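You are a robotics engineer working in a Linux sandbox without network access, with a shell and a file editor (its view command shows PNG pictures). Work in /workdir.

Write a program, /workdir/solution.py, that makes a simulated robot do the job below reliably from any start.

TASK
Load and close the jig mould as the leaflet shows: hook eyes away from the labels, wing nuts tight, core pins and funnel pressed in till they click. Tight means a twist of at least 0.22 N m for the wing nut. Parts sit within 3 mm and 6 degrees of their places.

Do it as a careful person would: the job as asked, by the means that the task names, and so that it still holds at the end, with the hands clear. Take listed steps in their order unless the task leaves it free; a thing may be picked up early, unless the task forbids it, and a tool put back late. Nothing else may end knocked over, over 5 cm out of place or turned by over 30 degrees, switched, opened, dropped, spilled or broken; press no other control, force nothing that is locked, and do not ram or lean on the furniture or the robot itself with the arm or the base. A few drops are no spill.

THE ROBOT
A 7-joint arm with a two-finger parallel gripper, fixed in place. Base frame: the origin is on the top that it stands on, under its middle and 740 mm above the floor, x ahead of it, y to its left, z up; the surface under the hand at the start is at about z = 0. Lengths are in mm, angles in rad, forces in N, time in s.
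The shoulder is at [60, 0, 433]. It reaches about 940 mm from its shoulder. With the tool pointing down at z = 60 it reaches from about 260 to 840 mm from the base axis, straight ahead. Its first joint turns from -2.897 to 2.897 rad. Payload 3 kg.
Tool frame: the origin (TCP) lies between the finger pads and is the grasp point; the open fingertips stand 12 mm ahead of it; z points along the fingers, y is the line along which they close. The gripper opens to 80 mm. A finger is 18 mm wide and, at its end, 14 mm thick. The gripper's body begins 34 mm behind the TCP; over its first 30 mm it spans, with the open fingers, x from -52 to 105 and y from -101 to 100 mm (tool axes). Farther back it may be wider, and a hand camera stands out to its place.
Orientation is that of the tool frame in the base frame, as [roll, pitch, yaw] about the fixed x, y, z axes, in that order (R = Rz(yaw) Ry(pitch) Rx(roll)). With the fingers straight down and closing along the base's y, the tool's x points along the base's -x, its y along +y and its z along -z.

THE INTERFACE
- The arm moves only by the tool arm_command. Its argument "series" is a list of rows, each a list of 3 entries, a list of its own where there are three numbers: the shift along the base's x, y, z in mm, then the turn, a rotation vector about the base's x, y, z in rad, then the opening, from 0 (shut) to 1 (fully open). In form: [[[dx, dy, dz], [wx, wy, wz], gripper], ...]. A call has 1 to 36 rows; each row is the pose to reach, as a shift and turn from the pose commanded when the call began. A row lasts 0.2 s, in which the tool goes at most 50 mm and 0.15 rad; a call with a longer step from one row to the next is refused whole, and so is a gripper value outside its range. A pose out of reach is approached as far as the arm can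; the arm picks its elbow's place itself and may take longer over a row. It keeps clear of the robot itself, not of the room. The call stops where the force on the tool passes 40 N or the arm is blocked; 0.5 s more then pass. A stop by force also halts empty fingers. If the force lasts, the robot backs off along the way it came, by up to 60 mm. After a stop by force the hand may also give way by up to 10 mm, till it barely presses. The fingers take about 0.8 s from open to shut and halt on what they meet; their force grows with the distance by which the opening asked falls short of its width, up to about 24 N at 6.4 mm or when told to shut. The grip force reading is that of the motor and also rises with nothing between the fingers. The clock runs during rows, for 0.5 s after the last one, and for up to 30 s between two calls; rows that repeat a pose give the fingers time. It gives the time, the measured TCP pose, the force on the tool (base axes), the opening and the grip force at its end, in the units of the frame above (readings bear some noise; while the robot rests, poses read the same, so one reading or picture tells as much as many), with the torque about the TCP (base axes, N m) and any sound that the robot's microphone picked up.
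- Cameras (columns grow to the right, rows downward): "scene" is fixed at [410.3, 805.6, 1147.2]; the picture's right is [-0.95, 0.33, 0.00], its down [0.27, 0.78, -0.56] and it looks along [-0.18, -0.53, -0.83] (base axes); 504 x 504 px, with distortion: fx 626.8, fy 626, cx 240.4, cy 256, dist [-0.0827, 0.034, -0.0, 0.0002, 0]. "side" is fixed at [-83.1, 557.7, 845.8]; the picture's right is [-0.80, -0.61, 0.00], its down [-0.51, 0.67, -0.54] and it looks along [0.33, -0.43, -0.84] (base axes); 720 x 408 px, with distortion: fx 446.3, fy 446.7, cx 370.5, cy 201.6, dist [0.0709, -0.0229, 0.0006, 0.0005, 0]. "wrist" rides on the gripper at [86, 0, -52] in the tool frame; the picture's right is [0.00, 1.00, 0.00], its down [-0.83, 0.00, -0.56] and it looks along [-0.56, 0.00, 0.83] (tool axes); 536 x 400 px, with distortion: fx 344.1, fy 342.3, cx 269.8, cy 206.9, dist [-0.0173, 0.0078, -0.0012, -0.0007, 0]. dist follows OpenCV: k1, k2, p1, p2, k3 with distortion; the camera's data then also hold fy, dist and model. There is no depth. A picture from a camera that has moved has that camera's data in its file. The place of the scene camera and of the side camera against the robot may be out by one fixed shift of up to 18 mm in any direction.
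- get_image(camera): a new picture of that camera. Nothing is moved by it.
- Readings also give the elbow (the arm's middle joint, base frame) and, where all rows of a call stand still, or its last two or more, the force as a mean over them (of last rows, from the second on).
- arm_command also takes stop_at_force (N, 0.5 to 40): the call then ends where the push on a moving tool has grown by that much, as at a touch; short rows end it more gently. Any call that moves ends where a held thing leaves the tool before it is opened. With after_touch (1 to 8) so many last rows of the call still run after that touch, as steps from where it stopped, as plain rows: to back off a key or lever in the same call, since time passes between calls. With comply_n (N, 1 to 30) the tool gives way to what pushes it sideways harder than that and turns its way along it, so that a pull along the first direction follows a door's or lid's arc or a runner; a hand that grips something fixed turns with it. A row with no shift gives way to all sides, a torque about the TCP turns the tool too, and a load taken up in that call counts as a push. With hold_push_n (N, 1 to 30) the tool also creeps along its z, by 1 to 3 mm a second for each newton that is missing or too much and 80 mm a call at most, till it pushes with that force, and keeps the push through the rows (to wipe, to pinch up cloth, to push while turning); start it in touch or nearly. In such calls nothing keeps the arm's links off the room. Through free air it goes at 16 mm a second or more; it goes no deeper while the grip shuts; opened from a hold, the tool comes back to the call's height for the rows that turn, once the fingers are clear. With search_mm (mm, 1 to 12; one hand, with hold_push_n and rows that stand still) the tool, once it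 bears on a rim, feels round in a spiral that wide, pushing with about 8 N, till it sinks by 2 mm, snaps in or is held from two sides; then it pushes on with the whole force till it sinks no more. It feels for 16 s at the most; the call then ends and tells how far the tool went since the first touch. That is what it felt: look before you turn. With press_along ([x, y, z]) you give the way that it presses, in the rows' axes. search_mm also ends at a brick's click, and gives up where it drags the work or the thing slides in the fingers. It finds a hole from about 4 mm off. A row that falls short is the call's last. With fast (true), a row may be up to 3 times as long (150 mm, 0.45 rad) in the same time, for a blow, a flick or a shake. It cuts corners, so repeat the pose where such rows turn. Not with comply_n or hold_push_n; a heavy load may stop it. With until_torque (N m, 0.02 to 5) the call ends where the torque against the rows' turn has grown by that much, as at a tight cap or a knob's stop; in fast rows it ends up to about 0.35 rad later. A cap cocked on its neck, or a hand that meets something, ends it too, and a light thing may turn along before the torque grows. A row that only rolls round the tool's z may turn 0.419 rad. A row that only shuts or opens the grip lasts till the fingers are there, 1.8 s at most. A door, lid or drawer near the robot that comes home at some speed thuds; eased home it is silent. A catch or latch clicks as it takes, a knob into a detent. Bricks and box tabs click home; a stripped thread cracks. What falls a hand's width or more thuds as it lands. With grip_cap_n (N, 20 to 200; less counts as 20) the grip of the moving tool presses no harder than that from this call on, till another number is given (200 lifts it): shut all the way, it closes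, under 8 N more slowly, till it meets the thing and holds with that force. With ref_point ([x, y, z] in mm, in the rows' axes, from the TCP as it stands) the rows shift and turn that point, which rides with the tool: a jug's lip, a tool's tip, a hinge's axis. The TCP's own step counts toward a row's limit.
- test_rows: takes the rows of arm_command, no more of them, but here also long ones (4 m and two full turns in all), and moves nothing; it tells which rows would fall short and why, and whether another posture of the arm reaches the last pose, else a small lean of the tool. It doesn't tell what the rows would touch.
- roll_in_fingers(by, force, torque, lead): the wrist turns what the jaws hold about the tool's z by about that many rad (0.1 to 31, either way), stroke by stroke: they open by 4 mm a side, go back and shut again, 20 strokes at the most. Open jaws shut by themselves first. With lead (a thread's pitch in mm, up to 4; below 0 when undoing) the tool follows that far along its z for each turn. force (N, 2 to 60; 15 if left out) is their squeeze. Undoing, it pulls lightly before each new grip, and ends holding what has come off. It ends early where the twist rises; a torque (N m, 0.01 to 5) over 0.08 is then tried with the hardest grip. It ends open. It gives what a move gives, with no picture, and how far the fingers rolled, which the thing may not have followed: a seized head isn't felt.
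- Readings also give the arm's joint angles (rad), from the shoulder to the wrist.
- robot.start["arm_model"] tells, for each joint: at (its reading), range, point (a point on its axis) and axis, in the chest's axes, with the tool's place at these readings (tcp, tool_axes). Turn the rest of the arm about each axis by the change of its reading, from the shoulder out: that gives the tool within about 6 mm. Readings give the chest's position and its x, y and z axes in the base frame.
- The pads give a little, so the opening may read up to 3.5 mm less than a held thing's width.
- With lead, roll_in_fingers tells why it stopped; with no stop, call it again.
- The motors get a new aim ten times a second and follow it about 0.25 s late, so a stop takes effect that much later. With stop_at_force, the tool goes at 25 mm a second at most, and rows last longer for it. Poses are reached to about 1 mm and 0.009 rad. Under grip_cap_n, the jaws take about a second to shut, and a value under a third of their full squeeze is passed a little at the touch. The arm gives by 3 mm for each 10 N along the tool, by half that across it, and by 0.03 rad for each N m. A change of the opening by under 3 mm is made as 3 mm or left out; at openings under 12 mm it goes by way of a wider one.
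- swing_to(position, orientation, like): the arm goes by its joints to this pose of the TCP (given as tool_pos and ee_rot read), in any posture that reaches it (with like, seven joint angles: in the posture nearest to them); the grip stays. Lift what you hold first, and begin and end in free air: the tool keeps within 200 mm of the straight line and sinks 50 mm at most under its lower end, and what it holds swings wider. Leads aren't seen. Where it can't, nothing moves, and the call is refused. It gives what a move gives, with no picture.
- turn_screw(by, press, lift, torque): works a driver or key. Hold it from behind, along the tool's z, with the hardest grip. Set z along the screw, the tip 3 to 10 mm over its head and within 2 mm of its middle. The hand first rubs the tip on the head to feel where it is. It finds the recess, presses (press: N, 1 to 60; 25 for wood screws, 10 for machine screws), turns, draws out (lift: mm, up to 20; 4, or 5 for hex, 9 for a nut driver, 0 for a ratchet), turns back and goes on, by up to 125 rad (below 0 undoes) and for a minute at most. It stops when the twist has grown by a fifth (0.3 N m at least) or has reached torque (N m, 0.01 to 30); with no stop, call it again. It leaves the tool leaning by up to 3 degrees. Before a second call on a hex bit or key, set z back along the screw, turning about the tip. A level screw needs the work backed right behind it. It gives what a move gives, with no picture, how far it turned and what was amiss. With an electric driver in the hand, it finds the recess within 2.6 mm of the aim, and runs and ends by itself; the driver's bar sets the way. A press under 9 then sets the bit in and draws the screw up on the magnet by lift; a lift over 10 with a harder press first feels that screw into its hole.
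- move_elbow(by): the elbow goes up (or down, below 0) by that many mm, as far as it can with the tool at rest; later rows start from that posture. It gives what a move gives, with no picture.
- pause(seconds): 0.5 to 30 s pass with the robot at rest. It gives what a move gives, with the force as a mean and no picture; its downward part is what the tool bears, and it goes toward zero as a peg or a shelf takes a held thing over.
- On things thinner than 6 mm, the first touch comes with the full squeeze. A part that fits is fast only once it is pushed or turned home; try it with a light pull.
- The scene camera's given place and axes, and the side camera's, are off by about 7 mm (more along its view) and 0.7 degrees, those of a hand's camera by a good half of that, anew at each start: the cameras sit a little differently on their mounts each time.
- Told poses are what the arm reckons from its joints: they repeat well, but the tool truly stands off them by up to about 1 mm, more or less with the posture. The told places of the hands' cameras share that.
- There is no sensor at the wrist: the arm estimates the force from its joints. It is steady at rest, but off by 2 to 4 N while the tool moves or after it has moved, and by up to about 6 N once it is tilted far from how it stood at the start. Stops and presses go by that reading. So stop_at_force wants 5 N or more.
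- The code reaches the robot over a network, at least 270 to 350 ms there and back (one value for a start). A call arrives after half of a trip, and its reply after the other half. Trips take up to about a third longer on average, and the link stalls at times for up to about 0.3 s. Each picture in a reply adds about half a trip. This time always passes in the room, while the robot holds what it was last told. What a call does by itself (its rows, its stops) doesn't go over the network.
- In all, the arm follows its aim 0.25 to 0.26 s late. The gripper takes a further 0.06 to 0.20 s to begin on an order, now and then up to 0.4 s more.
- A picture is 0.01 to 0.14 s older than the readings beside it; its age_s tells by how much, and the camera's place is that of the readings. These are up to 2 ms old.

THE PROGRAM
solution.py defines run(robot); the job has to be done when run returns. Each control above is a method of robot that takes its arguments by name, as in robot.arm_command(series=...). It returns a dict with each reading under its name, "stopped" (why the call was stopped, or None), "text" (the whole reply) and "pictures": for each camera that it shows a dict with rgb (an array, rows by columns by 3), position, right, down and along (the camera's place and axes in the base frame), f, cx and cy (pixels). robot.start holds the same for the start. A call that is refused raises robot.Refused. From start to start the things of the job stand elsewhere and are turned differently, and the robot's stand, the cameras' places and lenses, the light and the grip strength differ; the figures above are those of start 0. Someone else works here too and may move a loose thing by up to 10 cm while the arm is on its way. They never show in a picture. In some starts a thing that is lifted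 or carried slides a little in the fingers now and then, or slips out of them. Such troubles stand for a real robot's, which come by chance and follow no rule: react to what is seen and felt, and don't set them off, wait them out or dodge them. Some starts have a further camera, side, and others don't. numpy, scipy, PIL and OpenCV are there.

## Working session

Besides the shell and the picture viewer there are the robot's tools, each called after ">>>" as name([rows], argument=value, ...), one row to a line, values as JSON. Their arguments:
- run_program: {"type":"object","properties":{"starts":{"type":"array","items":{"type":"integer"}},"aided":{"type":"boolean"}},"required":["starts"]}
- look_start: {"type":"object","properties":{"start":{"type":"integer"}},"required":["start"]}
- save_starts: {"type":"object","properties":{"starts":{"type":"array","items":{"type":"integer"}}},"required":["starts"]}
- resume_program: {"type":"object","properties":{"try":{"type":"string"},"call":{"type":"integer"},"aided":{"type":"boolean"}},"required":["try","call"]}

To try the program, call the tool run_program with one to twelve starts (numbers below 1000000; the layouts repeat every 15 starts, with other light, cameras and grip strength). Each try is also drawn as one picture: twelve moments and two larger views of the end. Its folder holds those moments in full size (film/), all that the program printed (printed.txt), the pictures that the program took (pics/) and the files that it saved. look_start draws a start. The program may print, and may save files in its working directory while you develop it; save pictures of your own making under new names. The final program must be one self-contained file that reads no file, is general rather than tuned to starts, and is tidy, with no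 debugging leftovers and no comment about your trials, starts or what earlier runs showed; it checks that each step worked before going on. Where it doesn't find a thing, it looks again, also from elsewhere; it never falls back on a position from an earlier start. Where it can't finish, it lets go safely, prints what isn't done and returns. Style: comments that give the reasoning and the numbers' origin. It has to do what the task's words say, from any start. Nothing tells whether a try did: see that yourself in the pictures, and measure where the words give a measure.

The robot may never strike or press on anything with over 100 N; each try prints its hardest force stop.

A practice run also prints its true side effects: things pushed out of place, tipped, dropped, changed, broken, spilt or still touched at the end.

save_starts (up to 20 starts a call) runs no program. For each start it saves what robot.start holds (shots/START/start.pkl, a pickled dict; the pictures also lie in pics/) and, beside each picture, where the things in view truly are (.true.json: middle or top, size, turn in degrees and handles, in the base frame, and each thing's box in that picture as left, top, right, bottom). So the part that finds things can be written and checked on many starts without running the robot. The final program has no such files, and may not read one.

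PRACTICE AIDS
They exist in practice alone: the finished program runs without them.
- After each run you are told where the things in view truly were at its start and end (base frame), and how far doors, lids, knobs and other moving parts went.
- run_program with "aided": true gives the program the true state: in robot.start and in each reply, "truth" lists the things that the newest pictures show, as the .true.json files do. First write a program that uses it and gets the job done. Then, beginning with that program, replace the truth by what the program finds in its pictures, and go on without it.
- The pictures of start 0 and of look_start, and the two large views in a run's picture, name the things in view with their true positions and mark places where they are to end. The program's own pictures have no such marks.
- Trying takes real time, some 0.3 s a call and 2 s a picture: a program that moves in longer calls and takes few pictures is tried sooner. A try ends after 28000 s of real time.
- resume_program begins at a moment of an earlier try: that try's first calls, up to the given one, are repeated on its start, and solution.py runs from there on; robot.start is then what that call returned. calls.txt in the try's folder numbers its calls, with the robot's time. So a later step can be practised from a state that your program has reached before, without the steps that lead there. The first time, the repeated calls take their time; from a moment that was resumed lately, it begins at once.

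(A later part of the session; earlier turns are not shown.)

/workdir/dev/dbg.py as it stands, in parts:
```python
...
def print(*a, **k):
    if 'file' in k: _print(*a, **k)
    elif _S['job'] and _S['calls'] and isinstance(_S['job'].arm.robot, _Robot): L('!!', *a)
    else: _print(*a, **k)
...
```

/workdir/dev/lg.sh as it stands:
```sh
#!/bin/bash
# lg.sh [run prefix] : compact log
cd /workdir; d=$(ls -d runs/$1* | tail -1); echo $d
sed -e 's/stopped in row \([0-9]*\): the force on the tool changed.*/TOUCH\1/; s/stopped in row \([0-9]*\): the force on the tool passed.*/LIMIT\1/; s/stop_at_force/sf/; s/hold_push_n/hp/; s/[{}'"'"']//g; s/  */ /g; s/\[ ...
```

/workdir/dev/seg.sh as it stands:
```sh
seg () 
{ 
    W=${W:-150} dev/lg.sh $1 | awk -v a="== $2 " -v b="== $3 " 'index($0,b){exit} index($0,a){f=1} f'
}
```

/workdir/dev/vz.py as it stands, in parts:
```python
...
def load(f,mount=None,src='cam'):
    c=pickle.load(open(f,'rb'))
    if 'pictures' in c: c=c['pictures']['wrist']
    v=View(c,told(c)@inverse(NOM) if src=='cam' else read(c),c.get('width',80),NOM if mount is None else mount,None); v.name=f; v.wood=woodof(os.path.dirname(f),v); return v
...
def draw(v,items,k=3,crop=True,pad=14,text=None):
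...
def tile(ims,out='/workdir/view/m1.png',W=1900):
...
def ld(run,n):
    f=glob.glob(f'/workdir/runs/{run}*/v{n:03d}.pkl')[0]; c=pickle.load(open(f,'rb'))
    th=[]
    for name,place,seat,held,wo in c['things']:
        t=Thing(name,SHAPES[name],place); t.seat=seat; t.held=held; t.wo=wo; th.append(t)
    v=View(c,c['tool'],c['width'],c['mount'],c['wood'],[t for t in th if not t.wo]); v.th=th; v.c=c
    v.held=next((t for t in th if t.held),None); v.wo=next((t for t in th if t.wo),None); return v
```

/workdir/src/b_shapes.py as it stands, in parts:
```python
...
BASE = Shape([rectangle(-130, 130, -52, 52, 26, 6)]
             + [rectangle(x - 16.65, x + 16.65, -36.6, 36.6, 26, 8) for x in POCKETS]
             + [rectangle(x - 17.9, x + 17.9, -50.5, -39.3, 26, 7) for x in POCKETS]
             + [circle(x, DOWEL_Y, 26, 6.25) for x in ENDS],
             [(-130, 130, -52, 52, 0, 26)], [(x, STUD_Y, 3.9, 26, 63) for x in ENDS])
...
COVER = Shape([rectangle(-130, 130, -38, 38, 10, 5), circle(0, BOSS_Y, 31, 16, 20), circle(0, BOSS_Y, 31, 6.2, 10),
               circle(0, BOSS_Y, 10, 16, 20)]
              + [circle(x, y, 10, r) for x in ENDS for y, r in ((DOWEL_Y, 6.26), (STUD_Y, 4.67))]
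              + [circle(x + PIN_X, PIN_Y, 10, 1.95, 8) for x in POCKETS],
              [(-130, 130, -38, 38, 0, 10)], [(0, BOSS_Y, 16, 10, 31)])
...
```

```bash
cd /workdir && . dev/seg.sh; seg 049_start137 18 23 | grep -v "swing\|seen" | head -120; python - <<'P'
import pickle,glob
for f in sorted(glob.glob('/workdir/runs/049_start137/v1[4-9]*.pkl'))[3::3]:
    d=pickle.load(open(f,'rb'))
    print(f[-8:],d['call'],[(t['name'][-6:],t['centre'],t.get('tilt')) for t in d['truth'] if any(k in t['name'] for k in ('washer','cover','nut'))])
P
```

```text
[939] == 18 washer 1 t 1675.0 cpu 408 wall 2066 
[945] v144 measure washer True err [1.3 -0.4 0.] 0.0
[947] v145 measure washer True err [1.7 -0.2 0.] 0.0
[949] cmd sf: 7 z 22.1 F [0.7, -0.5, 1.9] T 0.29 w 39.7 
[950] cmd sf: 6 z 14.5 F [0.8, 0.5, 2.0] T 0.2 w 39.7 
[951] closed washer w 20.5 of 20.6
[953] picked washer [0. 0. 14.5 180. 0. -157.5] w 20.5 q [0.23 0.59 0.18 2.19 -0.27 0.38 0.24]
[957] cmd z 115.6 F [-1.2, 1.6, 1.8] T -0.01 w 34.6 heard: thud
[957] !! INJECTED washer f 0.85 [404. 6.] lean -0.0
[957] !! Trying again: injected.
[958] v145 seek washer [403.5 5.86 104.55]
[977] v151 refound washer [426.9 23.3 0. 0. 0. 8.5] err [1.9 -0.7 0.] 0.0 cpu 417
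[982] v152 measure washer True err [1.5 1.6 0.] 0.0
[984] v153 measure washer True err [0.9 0.9 0.] 0.0
[986] cmd sf: 7 z 24.6 F [0.6, 0.3, 1.4] T 0.06 w 39.4 
[987] cmd sf: 6 z 16.8 F [-1.4, -0.4, 0.4] T 0.13 w 39.4 
[988] closed washer w 20.5 of 20.6
[990] picked washer [-0.1 -0.1 16.9 180. 20.1 45.] w 20.5 q [-0.77 0.55 0.78 2.52 -0.98 0.77 -3.02]
[999] v154 held 0.79 [-1.3 0. -0.4 0.1 0.3 -0.] err [-1.6 0.8 0.1] 0.0
[999] v154 mould 0.63 [324.71 -91.63 -0.19] -134.95
[1002] v155 held 0.84 [-1.4 0. -0.4 0.2 0.5 -0.1] err [-1.2 0.4 0.8] 0.0
[1002] v155 mould 0.65 [325.37 -92.15 -0.22] -134.93
[1005] cmd sf: 6 z 62.7 F [1.5, -0.1, 1.9] T 0.15 w 20.5 TOUCH19
[1005] let go at 0.7
[1010] v156 mould 0.61 [324.89 -92.01 -0.27] -134.96
[1010] v156 inspect [-0.4 -0.3 -0.1 0.1 -0.2 -0.] err [-1.4 0.1 -0.1] 0.0
[1010] == 19 washer 2 t 1782.4 cpu 420 wall 2147 
[1016] v157 measure washer True err [-2.4 -1.5 0.] 0.0
[1018] v158 measure washer True err [-1.3 -1.3 0.] 0.0
[1020] cmd sf: 7 z 23.0 F [1.0, -0.8, 1.4] T 0.19 w 39.7 
[1021] cmd sf: 6 z 15.0 F [-0.2, 1.4, 1.1] T 0.12 w 39.7 
[1022] closed washer w 20.5 of 20.6
[1024] picked washer [0. 0. 14.5 180. 0. -157.5] w 20.5 q [0.86 0.67 -0.35 2.1 -2.64 -0.47 -3.41]
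[1029] v159 held 0.95 [-0.4 -0.1 -0.1 -0.1 0. -0.] err [0.2 2.4 0.6] 0.0
[1029] v159 mould 0.63 [327.77 -90.35 0.01] -134.66
[1032] v160 held 0.94 [-0.3 -0.1 -0.2 -0.2 0.2 -0.] err [-0.1 2.5 0.3] 0.0
[1032] v160 mould 0.59 [326.79 -90.49 0.16] -134.77
[1034] cmd sf: 6 z 61.2 F [0.3, 0.8, 2.2] T 0.08 w 20.5 TOUCH19
[1034] let go at 0.5
[1039] v161 mould 0.5 [327.04 -90.79 0.06] -134.69
[1039] v161 inspect [0.2 -0.5 0.1 0. -0.2 -0.] err [0.3 0.9 0.3] 0.0
[1039] == 20 wing nut 1 t 1830.3 cpu 423 wall 2189 
[1045] v162 measure wing nut True err [1.2 -0.2 -0.5] -179.8
[1047] v163 measure wing nut True err [1.1 0. -0.5] -179.7
[1049] cmd sf: 7 z 22.7 F [-1.6, 2.0, 1.7] T 0.29 w 33.6 
[1050] cmd sf: 6 z 14.5 F [0.4, -0.1, 1.4] T 0.1 w 33.6 
[1051] closed wing nut w 15.0 of 15.2
[1053] picked wing nut [0. 0. 14.5 180. 0. 180.] w 15.0 q [0.01 0.71 0.35 2. -0.47 0.51 -0.15]
[1057] v164 held 0.73 [-1. -0.1 0.2 0.1 -0.2 -0.3] err [1.4 -0.5 0.5] 178.9
[1057] v164 mould 0.74 [328.01 -92.72 0.27] -135.1
[1060] v165 held 0.63 [-1. -0.1 0.2 -0.1 -0.2 -0.3] err [1.6 -1.5 0.6] 179.5
[1060] v165 mould 0.62 [328. -93.19 0.2] -135.04
[1063] cmd sf: 6 z 76.2 F [0.3, -0.2, -0.7] T 0.19 w 15.0 TOUCH6
[1064] cmd hp: 10 z 76.2 F [0.2, -1.6, 10.7] T 0.26 w 15.0 
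[1066] range [-1.8 3.2]
[1068] cmd sf: 7 z 76.0 F [-0.9, -0.1, 1.4] T 0.06 w 15.0 TOUCH5
[1069] == 21 running wing nut 1 down t 1875.3 cpu 425 wall 2243 
[1071] cmd sf: 7 z 69.8 F [-0.1, 1.7, 0.1] T 0.15 w 49.9 
[1073] range [-0.9 3.2]
[1074] v166 mould 0.59 [327.9 -93.75 0.49] -134.85
[1074] v166 nut gap 7.29 -101 err [1.4 -1.5 0.5] -179.6
[1079] stroke 4.1 borne 0.01 w 15.4
[1083] stroke 3.1 borne 0.03 w 15.4
[1088] stroke 3.1 borne -0.08 w 15.0
[1092] stroke 3.1 borne -0.02 w 15.0
[1093] v167 mould 0.46 [327.75 -94.53 0.8] -135.49
[1093] v167 nut gap 5.14 27 err [1.3 -3. 1.6] 1.4
[1098] stroke 3.2 borne 0.04 w 15.0
[1103] stroke 3.1 borne -0.01 w 15.0
[1108] stroke 3.1 borne 0.02 w 15.0
[1113] stroke 3.1 borne -0.03 w 15.0
[1114] v168 mould 0.57 [327.92 -95.13 0.94] -135.72
[1114] v168 nut gap 2.27 24 err [0.9 -2.9 0.9] 0.5
[1119] stroke 3.1 borne 0.01 w 15.0
[1123] stroke 2.3 borne -0.05 w 15.0
[1124] v169 mould 0.63 [328.55 -95.19 0.84] -135.43
[1124] v169 nut gap 0.84 -106 err [1. -1.6 0.4] 179.8
[1124] == 22 wing nut 2 t 1976.9 cpu 427 wall 2473 
[1130] v170 measure wing nut True err [1.4 -0.8 -0.5] -179.2
[1132] v171 measure wing nut True err [1.3 -1.3 -0.5] -180.0
[1134] cmd sf: 7 z 21.8 F [-0.4, 1.1, 1.8] T 0.33 w 33.9 
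[1135] cmd sf: 6 z 15.0 F [0.2, 1.4, 1.2] T 0.22 w 33.9 
[1136] closed wing nut w 15.0 of 15.2
[1138] picked wing nut [0. 0. 14.5 180. 0. -0.] w 15.0 q [0.49 0.6 -0.25 2.19 0.39 0.38 1.26]
[1140] !! INJECTED wing nut lift [594. 105.]
[1140] !! Trying again: injected.
[1142] v171 seek wing nut [594.49 104.88 60.2]
[1152] v174 refound wing nut [595.1 105.9 0. 0. 0. 102.6] err [2.1 -0.1 -0.5] 179.6 cpu 436
[1157] v175 measure wing nut True err [1.7 0.1 -0.5] 179.9
[1159] v176 measure wing nut True err [1.5 0.8 -0.5] -179.9
[1161] cmd sf: 7 z 22.8 F [-0.9, 0.3, 2.6] T 0.11 w 34.2 
[1162] cmd sf: 6 z 14.5 F [-0.9, -1.2, 2.4] T 0.16 w 34.2 
[1163] closed wing nut w 15.0 of 15.2
[1165] picked wing nut [0. 0. 14.5 180. 0. 180.] w 15.0 q [-0.14 0.62 0.29 2.18 -0.44 0.4 -1.3]
[1172] v177 held 0.68 [-0.7 -0.1 -0.2 0. -0.1 -0.1] err [-0.3 2. 0.] -179.5
[1172] v177 mould 0.47 [330.17 -93.56 1.2] -135.46
[1175] v178 held 0.65 [-0.6 -0.1 -0.2 0. -0.2 -0.2] err [-0.9 1.8 -0.] -179.3
[1175] v178 mould 0.56 [330.36 -93.83 1.2] -135.33
[1176] cmd sf: 6 z 77.8 F [0.4, 1.6, 1.8] T 0.09 w 15.0 TOUCH7
[1177] cmd hp: 10 z 77.8 F [0.0, 1.3, 8.2] T 0.1 w 15.0 
[1179] range [-3.2 1.2]
[1181] cmd sf: 7 z 82.5 F [-0.6, 0.0, -0.7] T -0.15 w 15.0 
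[1181] !! Trying again: the wing nut does not take the thread.
[1182] put back
[1185] v179 held 0.66 [-0.5 0. -0.3 0. -0.1 -0.] err [1.2 2. -0.1] -179.8
[1185] set aside 0
[1185] set down [533.9 79.4 0. -0. -0.1 13.1]
[1191] cmd sf: 6 z 14.4 F [0.0, 2.6, 6.3] T 0.16 w 15.0 
[1194] v179 seek wing nut [533.87 79.42 10.51]
[1204] v182 refound wing nut [533.1 79.8 -0. 0. 0. -166.3] err [0.1 0.8 -0.5] 0.7 cpu 449
[1209] v183 measure wing nut True err [-0.3 1.1 -0.5] -0.3
[1211] v184 measure wing nut True err [0.4 0.8 -0.5] 0.5
[1213] cmd sf: 7 z 22.4 F [-0.9, 0.8, 1.1] T 0.19 w 33.9 
[1214] cmd sf: 6 z 14.4 F [0.0, 0.6, 1.8] T 0.17 w 33.9 
[1215] closed wing nut w 15.0 of 15.2
[1217] picked wing nut [0. 0. 14.5 180. 0. -0.] w 15.0 q [-0.59 0.63 0.63 2.34 -0.96 0.44 0.62]
[1221] v185 held 0.71 [-1.1 -0. -0.6 -0.1 -0.3 -0.] err [0.5 1.7 0.4] 0.4
[1221] v185 mould 0.59 [330.75 -93.59 1.2] -135.32
[1224] v186 held 0.63 [-1. 0. -0.7 -0.1 -0.2 -0.2] err [-0.3 2.3 0.3] 0.9
[1224] v186 mould 0.46 [330.61 -93.58 1.2] -135.12
v143.pkl 939 [(' cover', [327.0, -93.0, 52.0], 0), ('washer', [391.0, 232.0, 4.0], 0), ('washer', [550.0, 234.0, 4.0], 0), ('ng nut', [593.0, 106.0, 11.0], 0), ('ng nut', [609.0, 221.0, 11.0], 0)]
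v146.pkl 962 [(' cover', [327.0, -93.0, 52.0], 0), ('washer', [391.0, 232.0, 4.0], 0), ('washer', [425.0, 24.0, 4.0], 0), ('ng nut', [593.0, 106.0, 11.0], 0), ('ng nut', [609.0, 221.0, 11.0], 0)]
v149.pkl 971 [(' cover', [327.0, -93.0, 52.0], 0), ('washer', [391.0, 232.0, 4.0], 0), ('washer', [425.0, 24.0, 4.0], 0), ('ng nut', [593.0, 106.0, 11.0], 0), ('ng nut', [609.0, 221.0, 11.0], 0)]
v152.pkl 982 [(' cover', [327.0, -93.0, 52.0], 0), ('washer', [391.0, 232.0, 4.0], 0), ('washer', [425.0, 24.0, 4.0], 0), ('ng nut', [593.0, 106.0, 11.0], 0), ('ng nut', [609.0, 221.0, 11.0], 0)]
v155.pkl 1002 [(' cover', [327.0, -93.0, 52.0], 0), ('washer', [391.0, 232.0, 4.0], 0), ('washer', [393.0, 1.0, 70.0], 1), ('ng nut', [593.0, 106.0, 11.0], 0), ('ng nut', [609.0, 221.0, 11.0], 0)]
v158.pkl 1018 [(' cover', [327.0, -93.0, 52.0], 0), ('washer', [391.0, 232.0, 4.0], 0), ('washer', [392.0, 2.0, 50.0], 0), ('ng nut', [593.0, 106.0, 11.0], 0), ('ng nut', [609.0, 221.0, 11.0], 0)]
v161.pkl 1039 [(' cover', [327.0, -93.0, 52.0], 0), ('washer', [233.0, -158.0, 50.0], 0), ('washer', [392.0, 2.0, 50.0], 0), ('ng nut', [593.0, 106.0, 11.0], 0), ('ng nut', [609.0, 221.0, 11.0], 0)]
v164.pkl 1057 [(' cover', [327.0, -93.0, 52.0], 0), ('washer', [233.0, -158.0, 50.0], 0), ('washer', [392.0, 2.0, 50.0], 0), ('ng nut', [593.0, 106.0, 11.0], 0), ('ng nut', [392.0, 5.0, 111.0], 1)]
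v167.pkl 1093 [(' cover', [327.0, -93.0, 52.0], 0), ('washer', [233.0, -158.0, 50.0], 0), ('washer', [393.0, 1.0, 50.0], 0), ('ng nut', [593.0, 106.0, 11.0], 0), ('ng nut', [393.0, 2.0, 69.0], 0)]
v170.pkl 1130 [(' cover', [328.0, -94.0, 52.0], 0), ('washer', [233.0, -158.0, 50.0], 0), ('washer', [394.0, 0.0, 50.0], 0), ('ng nut', [593.0, 106.0, 11.0], 0), ('ng nut', [394.0, 0.0, 66.0], 0)]
v173.pkl 1149 [(' cover', [328.0, -94.0, 52.0], 0), ('washer', [233.0, -158.0, 50.0], 0), ('washer', [394.0, 0.0, 50.0], 0), ('ng nut', [593.0, 106.0, 11.0], 0), ('ng nut', [394.0, 0.0, 66.0], 0)]
v176.pkl 1159 [(' cover', [328.0, -94.0, 52.0], 0), ('washer', [233.0, -158.0, 50.0], 0), ('washer', [394.0, 0.0, 50.0], 0), ('ng nut', [593.0, 106.0, 11.0], 0), ('ng nut', [394.0, 0.0, 66.0], 0)]
v179.pkl 1185 [(' cover', [328.0, -94.0, 52.0], 0), ('washer', [233.0, -158.0, 50.0], 0), ('washer', [394.0, 0.0, 50.0], 0), ('ng nut', [235.0, -161.0, 111.0], 0), ('ng nut', [394.0, 0.0, 66.0], 0)]
v182.pkl 1204 [(' cover', [328.0, -94.0, 52.0], 0), ('washer', [233.0, -158.0, 50.0], 0), ('washer', [394.0, 0.0, 50.0], 0), ('ng nut', [533.0, 79.0, 11.0], 0), ('ng nut', [394.0, 0.0, 66.0], 0)]
v185.pkl 1221 [(' cover', [328.0, -94.0, 52.0], 0), ('washer', [233.0, -158.0, 50.0], 0), ('washer', [394.0, 0.0, 50.0], 0), ('ng nut', [236.0, -160.0, 110.0], 1), ('ng nut', [394.0, 0.0, 66.0], 0)]
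v188.pkl 1249 [(' cover', [328.0, -94.0, 52.0], 0), ('washer', [233.0, -158.0, 50.0], 0), ('washer', [394.0, 0.0, 50.0], 0), ('ng nut', [579.0, 34.0, 11.0], 0), ('ng nut', [394.0, 0.0, 66.0], 0)]
v191.pkl 1263 [(' cover', [328.0, -94.0, 52.0], 0), ('washer', [233.0, -158.0, 50.0], 0), ('washer', [394.0, 0.0, 50.0], 0), ('ng nut', [579.0, 34.0, 11.0], 0), ('ng nut', [394.0, 0.0, 66.0], 0)]
v194.pkl 1278 [(' cover', [328.0, -94.0, 52.0], 0), ('washer', [233.0, -158.0, 50.0], 0), ('washer', [394.0, 0.0, 50.0], 0), ('ng nut', [236.0, -161.0, 79.0], 0), ('ng nut', [394.0, 0.0, 66.0], 0)]
v197.pkl 1306 [(' cover', [328.0, -94.0, 52.0], 0), ('washer', [233.0, -158.0, 50.0], 0), ('washer', [394.0, 0.0, 50.0], 0), ('ng nut', [531.0, 80.0, 11.0], 0), ('ng nut', [394.0, 0.0, 66.0], 0)]
```

```bash
cd /workdir && . dev/seg.sh; for r in $(ls runs | grep "^04[0-9]"); do [ -f runs/$r/log.txt ] && seg $r 16 17 | grep -B1 "pushed" | grep -v "^--" | awk -v r=$r '/cmd/{z=$6} /pushed/{printf "%s z %s p %s\n", r, z, $3}'; done | head -60
```

```text
047_start106 z 80.4 p 1.3
047_start114 z 80.4 p 0.8
048_start126 z 80.5 p 0.4
048_start127 z 79.9 p 0.6
049_start135 z 81.5 p 2.2
049_start135 z 81.6 p 2.3
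049_start135 z 81.5 p 2.1
049_start135 z 80.7 p 1.3
049_start137 z 81.2 p 1.5
049_start140 z 80.4 p 0.7
049_start141 z 80.2 p 0.7
049_start142 z 80.1 p 0.7
049_start143 z 81.6 p 2.2
049_start143 z 81.2 p 1.8
049_start143 z 81.0 p 1.6
049_start145 z 80.4 p 0.8
```

```bash
cd /workdir && sed -n 40,80p dev/vz.py; cat dev/off.py; cat src/c_vision.py | sed -n 1,260p
```

```text
        im=im[:,:W]
        if w+im.shape[1]>W: rows.append(cur);cur=[];w=0
        cur.append(im);w+=im.shape[1]
    rows.append(cur); o=[]
    for r in rows:
        h=max(i.shape[0] for i in r); x=np.hstack([np.pad(i,((0,h-i.shape[0]),(0,0),(0,0))) for i in r]); o.append(np.pad(x,((0,2),(0,W-x.shape[1]),(0,0))))
    cv2.imwrite(out,np.vstack(o))
DIRS=sorted(glob.glob('/workdir/runs/029*')+glob.glob('/workdir/runs/031*'))
SHAPES={'rack':RACK,'holder':HOLDER,**{k:v.shape for k,v in KINDS.items()}}
def ld(run,n):
    f=glob.glob(f'/workdir/runs/{run}*/v{n:03d}.pkl')[0]; c=pickle.load(open(f,'rb'))
    th=[]
    for name,place,seat,held,wo in c['things']:
        t=Thing(name,SHAPES[name],place); t.seat=seat; t.held=held; t.wo=wo; th.append(t)
    v=View(c,c['tool'],c['width'],c['mount'],c['wood'],[t for t in th if not t.wo]); v.th=th; v.c=c
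    v.held=next((t for t in th if t.held),None); v.wo=next((t for t in th if t.wo),None); return v
"""offline job from a saved state, with a robot that only follows the chain model"""
from vz import *
import zlib,base64
class R:
    class Refused(Exception): pass
    start=dict(width=80.)
    def test_rows(s,series): return dict(text='')
def job_of(run,step):
    f=glob.glob(f'/workdir/runs/{run}*/state_{step:02d}.pk')[0]
    S.STATE=base64.b64encode(zlib.compress(open(f,'rb').read())); r=R(); j=Job(r); S._load(j,r)
    T=hand(400,0,CARRY,0); ch=j.arm.chain
    st=pickle.load(open('/workdir/shots/0/start.pkl','rb')); p0=read(st)
    q,_=ch.follow(st['joint angles'],arc(to_polar(p0),to_polar(T)))
    j.arm.reading=dict(tool_pos=T[:3,3],ee_rot=Rotation.from_matrix(T[:3,:3]).as_euler('xyz'),width=80.,time_s=0,force=[0,0,0]); j.arm.reading['joint angles']=q[0]; j.arm.error=np.zeros(3)
    return j
def top(j,extra=(),k=.9,text=''):
    im=np.full((int(1150*k),int(900*k),3),255,np.uint8); px=lambda p:(int((p[0]+120)*k),int((420-p[1])*k))
    def bx(B,col):
        for m,a,b,c in B:
            P=np.array([px(m+i*a+l*b+n*c) for i in(-1,1) for l in(-1,1) for n in(-1,1)]); cv2.polylines(im,[cv2.convexHull(P)],True,col,1)
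    bx(STAND,(170,170,170)); bx(j.bench.strangers,(200,200,255))
    for t in j.bench.things: bx(moved(t.place,t.shape.boxes),(0,0,0))
    for B in extra: bx(B,(0,0,255))
    cv2.putText(im,text,(3,14),0,.5,0); return im
# ----------------------------------------------------------------------------------------------
# Seeing
# ----------------------------------------------------------------------------------------------

def orientation_maps(image, weak):
    """Cosine and sine of twice the gradient's direction, faded out for gradients under `weak`."""
    gx, gy = (cv2.Sobel(image, cv2.CV_32F, *order, scale=0.125) for order in ((1, 0), (0, 1)))
    xx, yy, xy = (gx * gx).mean(2), (gy * gy).mean(2), (gx * gy).mean(2)
    return np.dstack([xx - yy, 2 * xy]) / (xx + yy + weak ** 2)[..., None]


def adjusted(place, change):
    """The pose shifted (mm) and turned (rad) along and about its own axes."""
    return place @ pose(*change[:3]) @ turn(change[3:])


def nudged(place, change):
    """The pose shifted and turned along and about the base's axes through its origin."""
    return pose(*place[:3, 3] + change[:3]) @ turn(change[3:]) @ pose(*-place[:3, 3]) @ place


# Tints as log(red / green) and log(blue / green) less those of the table's wood, and their spread.
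TINTS = {"wood": (0.03, 0.0, 0.14), "grey": (-0.15, 0.27, 0.11), "steel": (-0.12, 0.21, 0.11), "red": (0.8, 0.22, 0.28),
         "blue": (-0.55, 0.85, 0.3), "yellow": (0.05, -0.48, 0.19), "green": (-0.63, -0.5, 0.28),
         "orange": (0.7, -0.25, 0.3)}


def chroma(image):
    return image[..., ::2] - image[..., 1:2]


class View:
    """A picture of the wrist camera. `things` are those that may hide something in it."""

    def __init__(self, picture, tool, opening, mount, wood, things=()):
        self.picture, self.tool, self.camera = picture, tool, tool @ mount
        self.opening, self.wood, self.things, self.maps = opening, wood, list(things), {}
        # On a log scale an edge is as strong in the shade as in the light.
        self.image = cv2.GaussianBlur(np.log(picture["rgb"].astype(np.float32) + 14), (0, 0), 0.7)
        self.size = np.array(self.image.shape[1::-1])

    def middle(self):
        """The spot on the table that the camera looks at."""
        return self.camera[:2, 3] - self.camera[:2, 2] * self.camera[2, 3] / self.camera[2, 2]

    def pixels(self, points):
        local = (points - self.camera[:3, 3]) @ self.camera[:3, :3]
        x, y = (local[..., :2] / np.maximum(local[..., 2:], 10)).T
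        k1, k2, p1, p2, _ = self.picture["dist"]
        r = np.minimum(x * x + y * y, 2)
        scale = 1 + k1 * r + k2 * r * r
        u, v = x * scale + 2 * p1 * x * y + p2 * (r + 2 * x * x), y * scale + p1 * (r + 2 * y * y) + 2 * p2 * x * y
        return np.array([self.picture["f"] * u + self.picture["cx"], self.picture["fy"] * v + self.picture["cy"]]).T

    def shows(self, points, but=None):
        """Which points are in the picture and not behind the fingers or a thing other than `but`."""
        pixels = self.pixels(points)
        shown = ((pixels > 3) & (pixels < self.size - 4)).all(1)
        blockers = [(thing.shape, thing.place, 0.3) for thing in self.things if thing is not but]
        if but != "fingers":
            blockers.append((fingers(self.opening), self.tool, 0.8))
        for shape, place, margin in blockers:
            back = inverse(place)
            shown &= ~shape.hides(apply(back, points), apply(back, self.camera[:3, 3]), margin)
        return shown

    def own_edges(self, shape, place):
        """The shape's edges that it does not hide itself."""
        eye = apply(inverse(place), self.camera[:3, 3])
        edges = shape.contours(eye)
        return edges[~shape.hides(edges[:, :3], eye, -0.45)]

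    def visible_edges(self, shape, place, but=None):
        edges = self.own_edges(shape, place)
        return edges[self.shows(apply(place, edges[:, :3]), but)]

    def shown(self, shape, place):
        """The share of a thing that is in the picture and not behind another."""
        return len(self.visible_edges(shape, place)) / len(self.own_edges(shape, place))

    def project(self, edges, places):
        """Pixels and unit normals of edge samples, for one pose or many."""
        rotations = np.swapaxes(places[..., :3, :3], -1, -2)
        points = edges[:, :3] @ rotations + places[..., None, :3, 3]
        pixels = self.pixels(points)
        along = unit(self.pixels(points + 0.1 * edges[:, 3:] @ rotations) - pixels)
        return pixels, along[..., ::-1] * (-1, 1)

    def sample(self, image, pixels):
        return np.stack([map_coordinates(image[..., k], [pixels[..., 1], pixels[..., 0]], order=1, mode="nearest")
                         for k in range(image.shape[2])], -1)

    def colour(self, points):
        """The median colour at those of the points that can be seen, or None."""
        points = points[self.shows(points)]
        return np.median(self.sample(self.image, self.pixels(points)), 0) if len(points) else None

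    def nearness(self, red, blue, spread):
        return np.exp(-0.5 * np.square((chroma(self.image) - self.wood - (red, blue)) / spread).sum(2))

    def paint(self, image, place, solids, value):
        for corners in corners_of(moved(place, solids)):
            if ((corners - self.camera[:3, 3]) @ self.camera[:3, 2]).min() > 10:
                cv2.fillConvexPoly(image, cv2.convexHull(self.pixels(corners).astype(np.int32)), value)

    def tinted(self, tint):
        """A map of how well each pixel has the tint, from 0 to 1; the fingers' pixels count as 0.4."""
        if tint not in self.maps:
            light = self.image.mean(2)
            if tint.startswith("not "):
                result = 1 - self.tinted(tint[4:])
            elif tint == "thin":  # darker than what lies on both sides of it
                result = cv2.morphologyEx(light, cv2.MORPH_BLACKHAT, np.ones((11, 11))) / 0.3 - 0.2
            elif tint == "dark":
                result = (np.median(light) - light) / 0.4 - 0.6
            elif tint == "pale":  # white or steel; over known things that are not wooden it tells little
                most = np.ones_like(light)
                for thing in self.things:
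                    if thing.shape not in (HOLDER, RACK):
                        self.paint(most, thing.place, thing.shape.boxes, 0.35)
                result = np.minimum(most, self.tinted("not wood") * self.nearness(*TINTS["steel"][:2], 0.3))
            elif tint == "white":
                result = (light - cv2.medianBlur((40 * light).astype(np.uint8), 81) / 40) / 0.25
            else:
                result = self.nearness(*TINTS[tint])
            result = np.clip(result, 0, 1).astype(np.float32)
            self.paint(result, self.tool, fingers(self.opening).boxes, 0.4)
            result[[0, -1]], result[:, [0, -1]] = 0.4, 0.4  # so does all that is outside the picture
            self.maps[tint] = result
        return self.maps[tint]

    def likeness(self, patch, spots):
        """For each (x, y, z, yaw), the share of the patch's points that have its tint."""
        tint, (x, y, z), shares = patch[0], patch[1].T, []
        for part in np.array_split(spots, len(spots) // 5000 + 1):  # in parts, to spare the memory
            c, s = np.cos(part[:, 3:]), np.sin(part[:, 3:])
            points = part[:, None, :3] + np.stack([c * x - s * y, s * x + c * y, 0 * c + z], 2)
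            pixels = np.clip(self.pixels(points).round().astype(int), 0, self.size - 1)
            shares.append(self.tinted(tint)[pixels[..., 1], pixels[..., 0]].mean(1))
        return np.concatenate(shares)

    def search(self, kind, height, middle, reach, heading=None, most=6):
        """Things of a kind that stand at that height within reach of the middle, as (score, pose)."""
        steps = np.arange(-(reach // kind.step), reach // kind.step + 1) * kind.step
        x, y = (grid.ravel() for grid in np.meshgrid(steps, steps))
        pivot = apply(pose(*middle[:2], height, heading or 0.0), kind.pivot)
        spots = np.c_[pivot[0] + x, pivot[1] + y, 0 * x + height, 0 * x][np.hypot(x, y) <= reach]
        pixels = self.pixels(spots[:, :3] + (0, 0, kind.rings[0][1][0, 2]))
        spots = spots[((pixels > 0) & (pixels < self.size)).all(1)]
        yaw_step = min(0.2, 1.2 * kind.step / kind.radius)
        if not kind.period:
            yaws = np.zeros(1)
        elif heading is None:
            yaws = np.arange(0, kind.period, yaw_step)
        else:
            yaws = heading + np.arange(-0.4, 0.41, yaw_step)
        scores, patches = np.ones(len(spots)), kind.rings + kind.patches
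        for number, (tint, points) in enumerate(patches):
            if number == len(kind.rings):
                spots, scores = np.repeat(spots, len(yaws), 0), np.repeat(scores, len(yaws))
                spots[:, 3] = np.resize(yaws, len(spots))
            share = self.likeness((tint, points - kind.pivot), spots)
            spots, scores = spots[share > 0.42], (scores * share ** (1 / len(patches)))[share > 0.42]
        found = []
        while len(spots) and len(found) < most:
            best = spots[np.argmax(scores)]
            close = np.linalg.norm(spots[:, :2] - best[:2], axis=1) < max(6, 3 * kind.step)
            if kind.period:
                close &= np.abs(wrapped((spots[:, 3] - best[3]) * 2 * PI / kind.period)) < 1
            order = np.argsort(-scores[close])[:300]
            places = np.array([pose(*spot) @ pose(*-kind.pivot) for spot in spots[close][order]])
            edges = self.visible_edges(kind.shape, places[0])
            if len(edges) >= 6:
                place = places[np.argmax(scores[close][order] + self.agreement(edges, places, 1.5))]
                place, support = self.fit(kind.shape, place, [5, 5, 0, 0, 0, 0.1 * bool(kind.period)])
                found.append((scores.max() * support * self.shown(kind.shape, place) ** 0.5, place))
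            spots, scores = spots[~close], scores[~close]
        return sorted(found, key=lambda sighting: -sighting[0])

    def silhouette(self, shape, place):
        """Points in the thing's frame that are seen inside its outline, and others just outside of it."""
        if shape.wire is not None:
            return shape.wire[::2, :3], shape.wire[::4, :3] * (1.4, 1.15, 1)
        eye, steps = apply(inverse(place), self.camera[:3, 3]), np.linspace(-1.3, 1.3, 21) * shape.size
        points = shape.middle + dots(steps, steps, 0)[:, :2] @ np.linalg.svd([eye - shape.middle])[2][1:]
        inner, near, far = (shape.hides(2 * points - eye, eye, margin) for margin in (-0.5, 0.7, max(4, shape.size / 6)))
        return points[inner], points[far & ~near]

    def suits(self, name, place, places, blur, count):
        """For poses near the given one: how well a part's edges and tint suit the picture, at up to `count` points each."""
        shape, tint = KINDS[name].shape, FALLEN[name][0]
        edges, inner, outer = (part[::len(part) // count + 1] for part in (self.own_edges(shape, place), *self.silhouette(shape, place)))

        def share(points, places):
            pixels = self.pixels(points @ places[:, :3, :3].transpose(0, 2, 1) + places[:, None, :3, 3])
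            pixels = np.clip(pixels.round().astype(int), 0, self.size - 1)
            return self.tinted(tint)[pixels[..., 1], pixels[..., 0]].mean(1)

        scores = share(inner, places)
        some = scores > 0.2
        if some.any():
            scores[some] = self.agreement(edges, places[some], blur, True) + 0.5 * (scores[some] - share(outer, places[some]))
        return scores * some

    def glimpses(self, name, rest, period, height, middle, reach):
        """The few poses in which a fallen part, resting so at that height, suits the picture best."""
        shape = KINDS[name].shape
        step = 1.5 if shape is HOOK else max(2.5, shape.size / 25)
        rest = shifted(rest, *-apply(rest, shape.middle)[:2], height - shape.foot(rest))
        spots = dots(*(np.arange(at - reach, at + reach, step) for at in middle[:2]), apply(rest, shape.middle)[2] + 3)
        spots = spots[self.shows(spots)] * (1, 1, 0)
        likely = self.likeness((FALLEN[name][0], apply(rest, shape.middle) + ring(min(6, shape.size), 0)), np.c_[spots, spots[:, 2]])
        spots = spots[(likely > 0.2) | (shape is HOOK)]
        yaws, found = np.arange(0, period or 1e-3, min(0.3, 1.4 * step / shape.size)), []
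        scores = np.zeros((len(yaws), len(spots)))
        for k, yaw in enumerate(yaws if len(spots) else ()):
            places = np.tile(pose(yaw=yaw) @ rest, (len(spots), 1, 1))
            places[:, :3, 3] += spots
            scores[k] = self.suits(name, pose(*middle[:2], 0, yaw) @ rest, places, 2.5, 24)
        while scores.any() and len(found) < 4:
            k, best = np.unravel_index(scores.argmax(), scores.shape)
            found.append(pose(*spots[best], yaws[k]) @ rest)
            scores[np.ix_(np.abs(wrapped(yaws - yaws[k])) < 1, np.linalg.norm(spots - spots[best], axis=1) < 9)] = 0
        return found

    def locate(self, shape, place, reach, twist, doubt, but=None):
        """By edges alone, the pose within reach and twist of the given one; also gives the support."""
        step, size = max(1, reach / 12), np.abs(shape.boxes[:, :, :2]).max()
        steps = np.arange(-reach, reach + 0.1, step)
        yaws = np.linspace(-twist, twist, 2 * int(twist * size / step / 1.5) + 1) if twist else [0]
        places = np.array([pose(x, y) @ turned for turned in (spun(place, yaw) for yaw in yaws) for x in steps for y in steps])
        edges = self.visible_edges(shape, place, but)
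        if len(edges) < 6:
            return place, 0.0
        scores = self.agreement(edges[::len(edges) // 90 + 1], places, 1.5 * step)
        scores -= 0.002 * np.linalg.norm((places - place)[:, :2, 3], axis=1)  # where the edges leave it open, it has stayed
        guesses = places[np.argsort(-scores)[:12:4]]
        fits = [self.fit(shape, guess, doubt, but) if step < 1.5 else
                self.locate(shape, guess, 2 * step, min(twist, 2 * step / size), doubt, but) for guess in guesses]
        return max(fits, key=lambda fit: fit[1])

    def without_known(self, maps):
        """The orientation maps less the edges that run along those of the known things, and less the leaflet."""
        known = np.zeros_like(maps)
        for thing in self.things:
            pixels, normals = self.project(self.visible_edges(thing.shape, thing.place, thing), thing.place)
            for pixel, (x, y) in zip(pixels, normals):
                along = (2 if len(thing.shape.blocks) == 0 else 7) * np.array([-y, x])
                cv2.line(known, *(tuple(np.int32(pixel + way * along + 0.5)) for way in (-1, 1)), (x * x - y * y, 2 * x * y), 5)
        maps = maps * ((maps * known).sum(2) <= 0.8 * np.linalg.norm(maps, axis=2))[..., None]
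        for thing in self.things:
            if thing.shape is LEAFLET:
                self.paint(maps, thing.place, thing.shape.boxes, 0)
        return maps

    def agreement(self, edges, places, blur, novel=False):
        """For each pose, how well the picture's edges, or only the novel ones, agree with the given ones: -1 to 1."""
        if (blur, novel) not in self.maps:
            maps = orientation_maps(self.image, 0.025)
            self.maps[blur, novel] = cv2.GaussianBlur(self.without_known(maps) if novel else maps, (0, 0), blur)
```

```bash
cd /workdir && sed -n 260,410p src/c_vision.py
```

```text
            self.maps[blur, novel] = cv2.GaussianBlur(self.without_known(maps) if novel else maps, (0, 0), blur)
        scores = []
        for part in np.array_split(places, len(places) // 1000 + 1):
            pixels, normals = self.project(edges, part)
            c, s = self.sample(self.maps[blur, novel], pixels).T
            nx, ny = normals.T
            inside = ((pixels > 0) & (pixels < self.size - 1)).all(-1).T
            scores.append(((c * (nx * nx - ny * ny) + s * 2 * nx * ny) * inside).mean(0))
        return np.concatenate(scores)

    def match(self, edges, place, reach):
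        """For each sample the picture's edge within reach px across it: pixels, normals and weights."""
        pixels, normals = self.project(edges, place)
        offsets = np.arange(-reach - 1, reach + 1.01, 0.5)
        strip = pixels[:, None, None] + offsets[:, None] * normals[:, None, None]
        strip = strip + np.array([-1.2, 0, 1.2])[:, None, None] * (normals[:, ::-1] * (1, -1))[:, None, None]
        # Edges are put half way up in the picture's own scale; the log would pull them to the dark side.
        profile = np.exp(self.sample(self.image, strip)).mean(1)
        slope = np.linalg.norm(profile[:, 2:] - profile[:, :-2], axis=2) / profile.mean((1, 2))[:, None] / 3 ** 0.5
        before, here, after, offsets = slope[:, :-2], slope[:, 1:-1], slope[:, 2:], offsets[2:-2]
        peaks = here * ((here >= before) & (here >= after))
        best = np.arange(len(edges)), np.argmax(peaks * np.exp(-0.5 * (offsets / reach) ** 2), 1)
        bend = np.minimum(before[best] - 2 * here[best] + after[best], -1e-6)
        offset = offsets[best[1]] + np.clip(0.25 * (before[best] - after[best]) / bend, -0.25, 0.25)
        return pixels + offset[:, None] * normals, normals, peaks[best] ** 2 / (peaks[best] ** 2 + 0.03 ** 2)

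    def fit(self, shape, place, doubt, but=None):
        """The pose that fits the picture's edges best, and the share of them that it explains.

        `doubt` tells by how much the given pose may be off along and about the base's axes.
        """
        change, support = fit_edges([(self, shape, lambda change: nudged(place, change), but)], doubt, (4, 2.5, 1.5, 1.5))
        return nudged(place, change), support[0]


def fit_edges(sights, doubt, reaches):
    """The changes, each about as large as its doubt, that lay shapes' edges on those of pictures.

    A sight is (view, shape, the shape's pose as a function of the changes, the thing that it is).
    Also gives the share of each sight's edges that is explained.
    """
    doubt = np.maximum(doubt, 1e-6)
    change, support = np.zeros(len(doubt)), np.zeros(len(sights))
    trials = np.vstack([change, np.diag(0.01 * doubt)])
    for reach in reaches:
        matches = {}
        for k, (view, shape, placing, but) in enumerate(sights):
            edges = view.visible_edges(shape, placing(change), but)
            if len(edges) >= 6:
                matches[k] = edges, *view.match(edges, placing(change), reach)
        support[:] = 0
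        for _ in range(3):
            # In units of the doubt the prior has the weight 1, like an edge that is good to 1 px.
            normal, pull = np.eye(len(doubt)), change / doubt
            for k, (edges, targets, normals, weights) in matches.items():
                view, _, placing, _ = sights[k]
                pixels = view.project(edges, np.array([placing(change + trial) for trial in trials]))[0]
                misses = ((pixels - targets) * normals).sum(2)
                slopes, trust = (misses[1:] - misses[0]) / 0.01, weights / (1 + (misses[0] / (reach / 3)) ** 2)
                normal, pull = normal + slopes * trust @ slopes.T, pull + slopes * trust @ misses[0]
                support[k] = np.mean(weights * (np.abs(misses[0]) < 1.0))
            change = change - doubt * np.linalg.solve(normal, pull)
    return change, support


def settle(name, place, views, changes, blur):
    """Of the shifts and turns about a part's middle, the one that suits the views best: (score, pose)."""
    places = np.tile(place, (len(changes), 1, 1))
    places[:, :3, :3] = Rotation.from_rotvec(changes[:, 3:]).as_matrix() @ place[:3, :3]
    places[:, :3, 3] += changes[:, :3] + (place[:3, :3] - places[:, :3, :3]) @ KINDS[name].shape.middle
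    scores = np.mean([view.suits(name, place, places, blur, 60) for view in views], 0)
    return scores.max(), places[scores.argmax()]


def refine(name, place, views, spread):
    """A random search, in narrowing rounds, for the pose that suits the views best."""
    random = np.random.default_rng(0)
    for share, blur in ((1, 2.5), (0.7, 2.5), (0.4, 1.5), (0.2, 1.5), (0.1, 1.5)):
        changes = share * np.array(spread) * random.normal(size=(100 + 60 * np.count_nonzero(spread), 6))
        changes[0] = 0
        score, place = settle(name, place, views, changes, blur)
    return score, place


def seek_fallen(name, views, middle, reach, likely=()):
    """The poses at which a fallen part may lie, as (score, pose), the surest first; the `likely` ones are tried too.

    One picture gives a line of sight, the others the distance along it. A part is taken to lie level,
    and on the table, unless it suits the pictures clearly better tilted or higher up.
    """
    shape, guesses = KINDS[name].shape, []
    for view, (rest, period), height in itertools.product(views[:2], FALLEN[name][1], (0, 20, 44)):
        for place in view.glimpses(name, rest, period, height, middle, reach):
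            sight = view.camera[:3, 3] - apply(place, shape.middle)
            ups = np.arange(-14, 15, 1.5)[:, None] if height else np.zeros((1, 1))
            guesses.append(settle(name, place, views, np.c_[ups * sight / sight[2], 0 * ups * sight], 2.5))
    places = []
    for _, place in sorted(guesses, key=lambda guess: -guess[0]):
        if len(places) < 14 and not any(np.abs((place - other)[:3] * (10, 10, 10, 1)).max() < 4 for other in places):
            places.append(place)
    tilt, spin = min(0.2, 6 / shape.size), min(0.2, 2.5 / shape.size)
    found = [(settle(name, place, views, np.zeros((1, 6)), 1.5), 0) for place in likely]
    for place in places:
        up = abs(shape.foot(place)) > 0.01
        level = refine(name, place, views, [1.5, 1.5, 2 * up, 0, 0, spin])
        found += [(level, 0.05 * up), (refine(name, level[1], views, [1.5, 1.5, 3, tilt, tilt, spin]), 0.15)]

    def merit(score, place):
        """Steel on steel shows little tint, so a close fit counts as well; a third of the edges fit anywhere."""
        shown = np.array([view.shown(shape, place) for view in views]) + 1e-3
        support = [view.fit(shape, place, [0.7, 0.7, 0.5, 0.02, 0.02, 0.02])[1] for view in views]
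        return score * shown.mean() ** 0.3 + np.average(support, weights=shown) * shown.mean() ** 0.5 - 0.35

    return sorted([(merit(score, place) - doubt, place) for (score, place), doubt in found if shape.foot(place) > -2.5],
                  key=lambda sighting: -sighting[0])


def calibrate(views, mount, landmarks=()):
    """The camera's true pose on the hand, from the fingers and from (shape, pose) seen in many views.

    The told pose may be out by some 4 mm, more along the view, and by 0.007 rad. The fingers fix the
    shift; things further off, seen from several sides, fix the turn.
    """
    def seen(view, change):
        return view.camera @ inverse(view.tool @ adjusted(mount, change))

    def darkness(view, mounts, outs, zs):
        ys = [side * (view.opening / 2 + out) for side in (-1, 1) for out in outs]
        points = np.array([(8.75, y, z, 1) for y in ys for z in zs]) @ (view.camera @ inverse(mounts)).transpose(0, 2, 1)
        return -view.sample(view.image, view.pixels(points[..., :3])).mean((1, 2))

    if not landmarks:  # a first guess: the pads are dark up to their white bands and down to their tips
        shifts = itertools.product(np.arange(-9, 9.1), np.arange(-9, 9.1), range(-14, 15, 2))
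        mounts = np.array([mount @ pose(*shift) for shift in shifts])
        mount = mounts[np.argmax(sum(darkness(view, mounts, [8.4], (-3, 1, 5)) - darkness(view, mounts, [10.4], (-3, 1, 5))
                                     + darkness(view, mounts, (3, 7), [8]) - darkness(view, mounts, (3, 7), [10.6])
                                     for view in views))]
    sights = []
    for view in views:
        view.camera = view.tool @ mount
        sights.append((view, fingers(view.opening), lambda c, v=view: seen(v, c[:6]) @ v.tool, "fingers"))
        sights += [(view, shape, lambda c, v=view, k=6 + 3 * k, p=place: seen(v, c[:6]) @ p @ pose(c[k], c[k + 1], 0, c[k + 2]),
                    None) for k, (shape, place) in enumerate(landmarks)]
    change, support = fit_edges(sights, [3, 3, 3, 0.005, 0.005, 0.005] + [3, 3, 0.01] * len(landmarks), (6, 4, 3, 2, 1.5, 1.5))
    if support.max() < 0.5:
        raise Trouble("the fingers are not seen well enough to calibrate the camera")
    for view in views:
        view.camera, view.maps = view.tool @ adjusted(mount, change[:6]), {}
    return adjusted(mount, change[:6])
```

```bash
cd /workdir/dev && cat > t41.py <<'P'
from vz import *
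ims=[]
for n in (178,186):
    v=ld('049_start137',n)
    T={t['name']:t for t in v.c['truth']}
    items=[(t.shape,t.place) for t in v.th if t.shape in (BASE,COVER) ]
    ims.append(draw(v,items,k=2,crop=False,text=str(n)))
tile(ims,W=2150)
P
python t41.py
```

```text
(no output)
```

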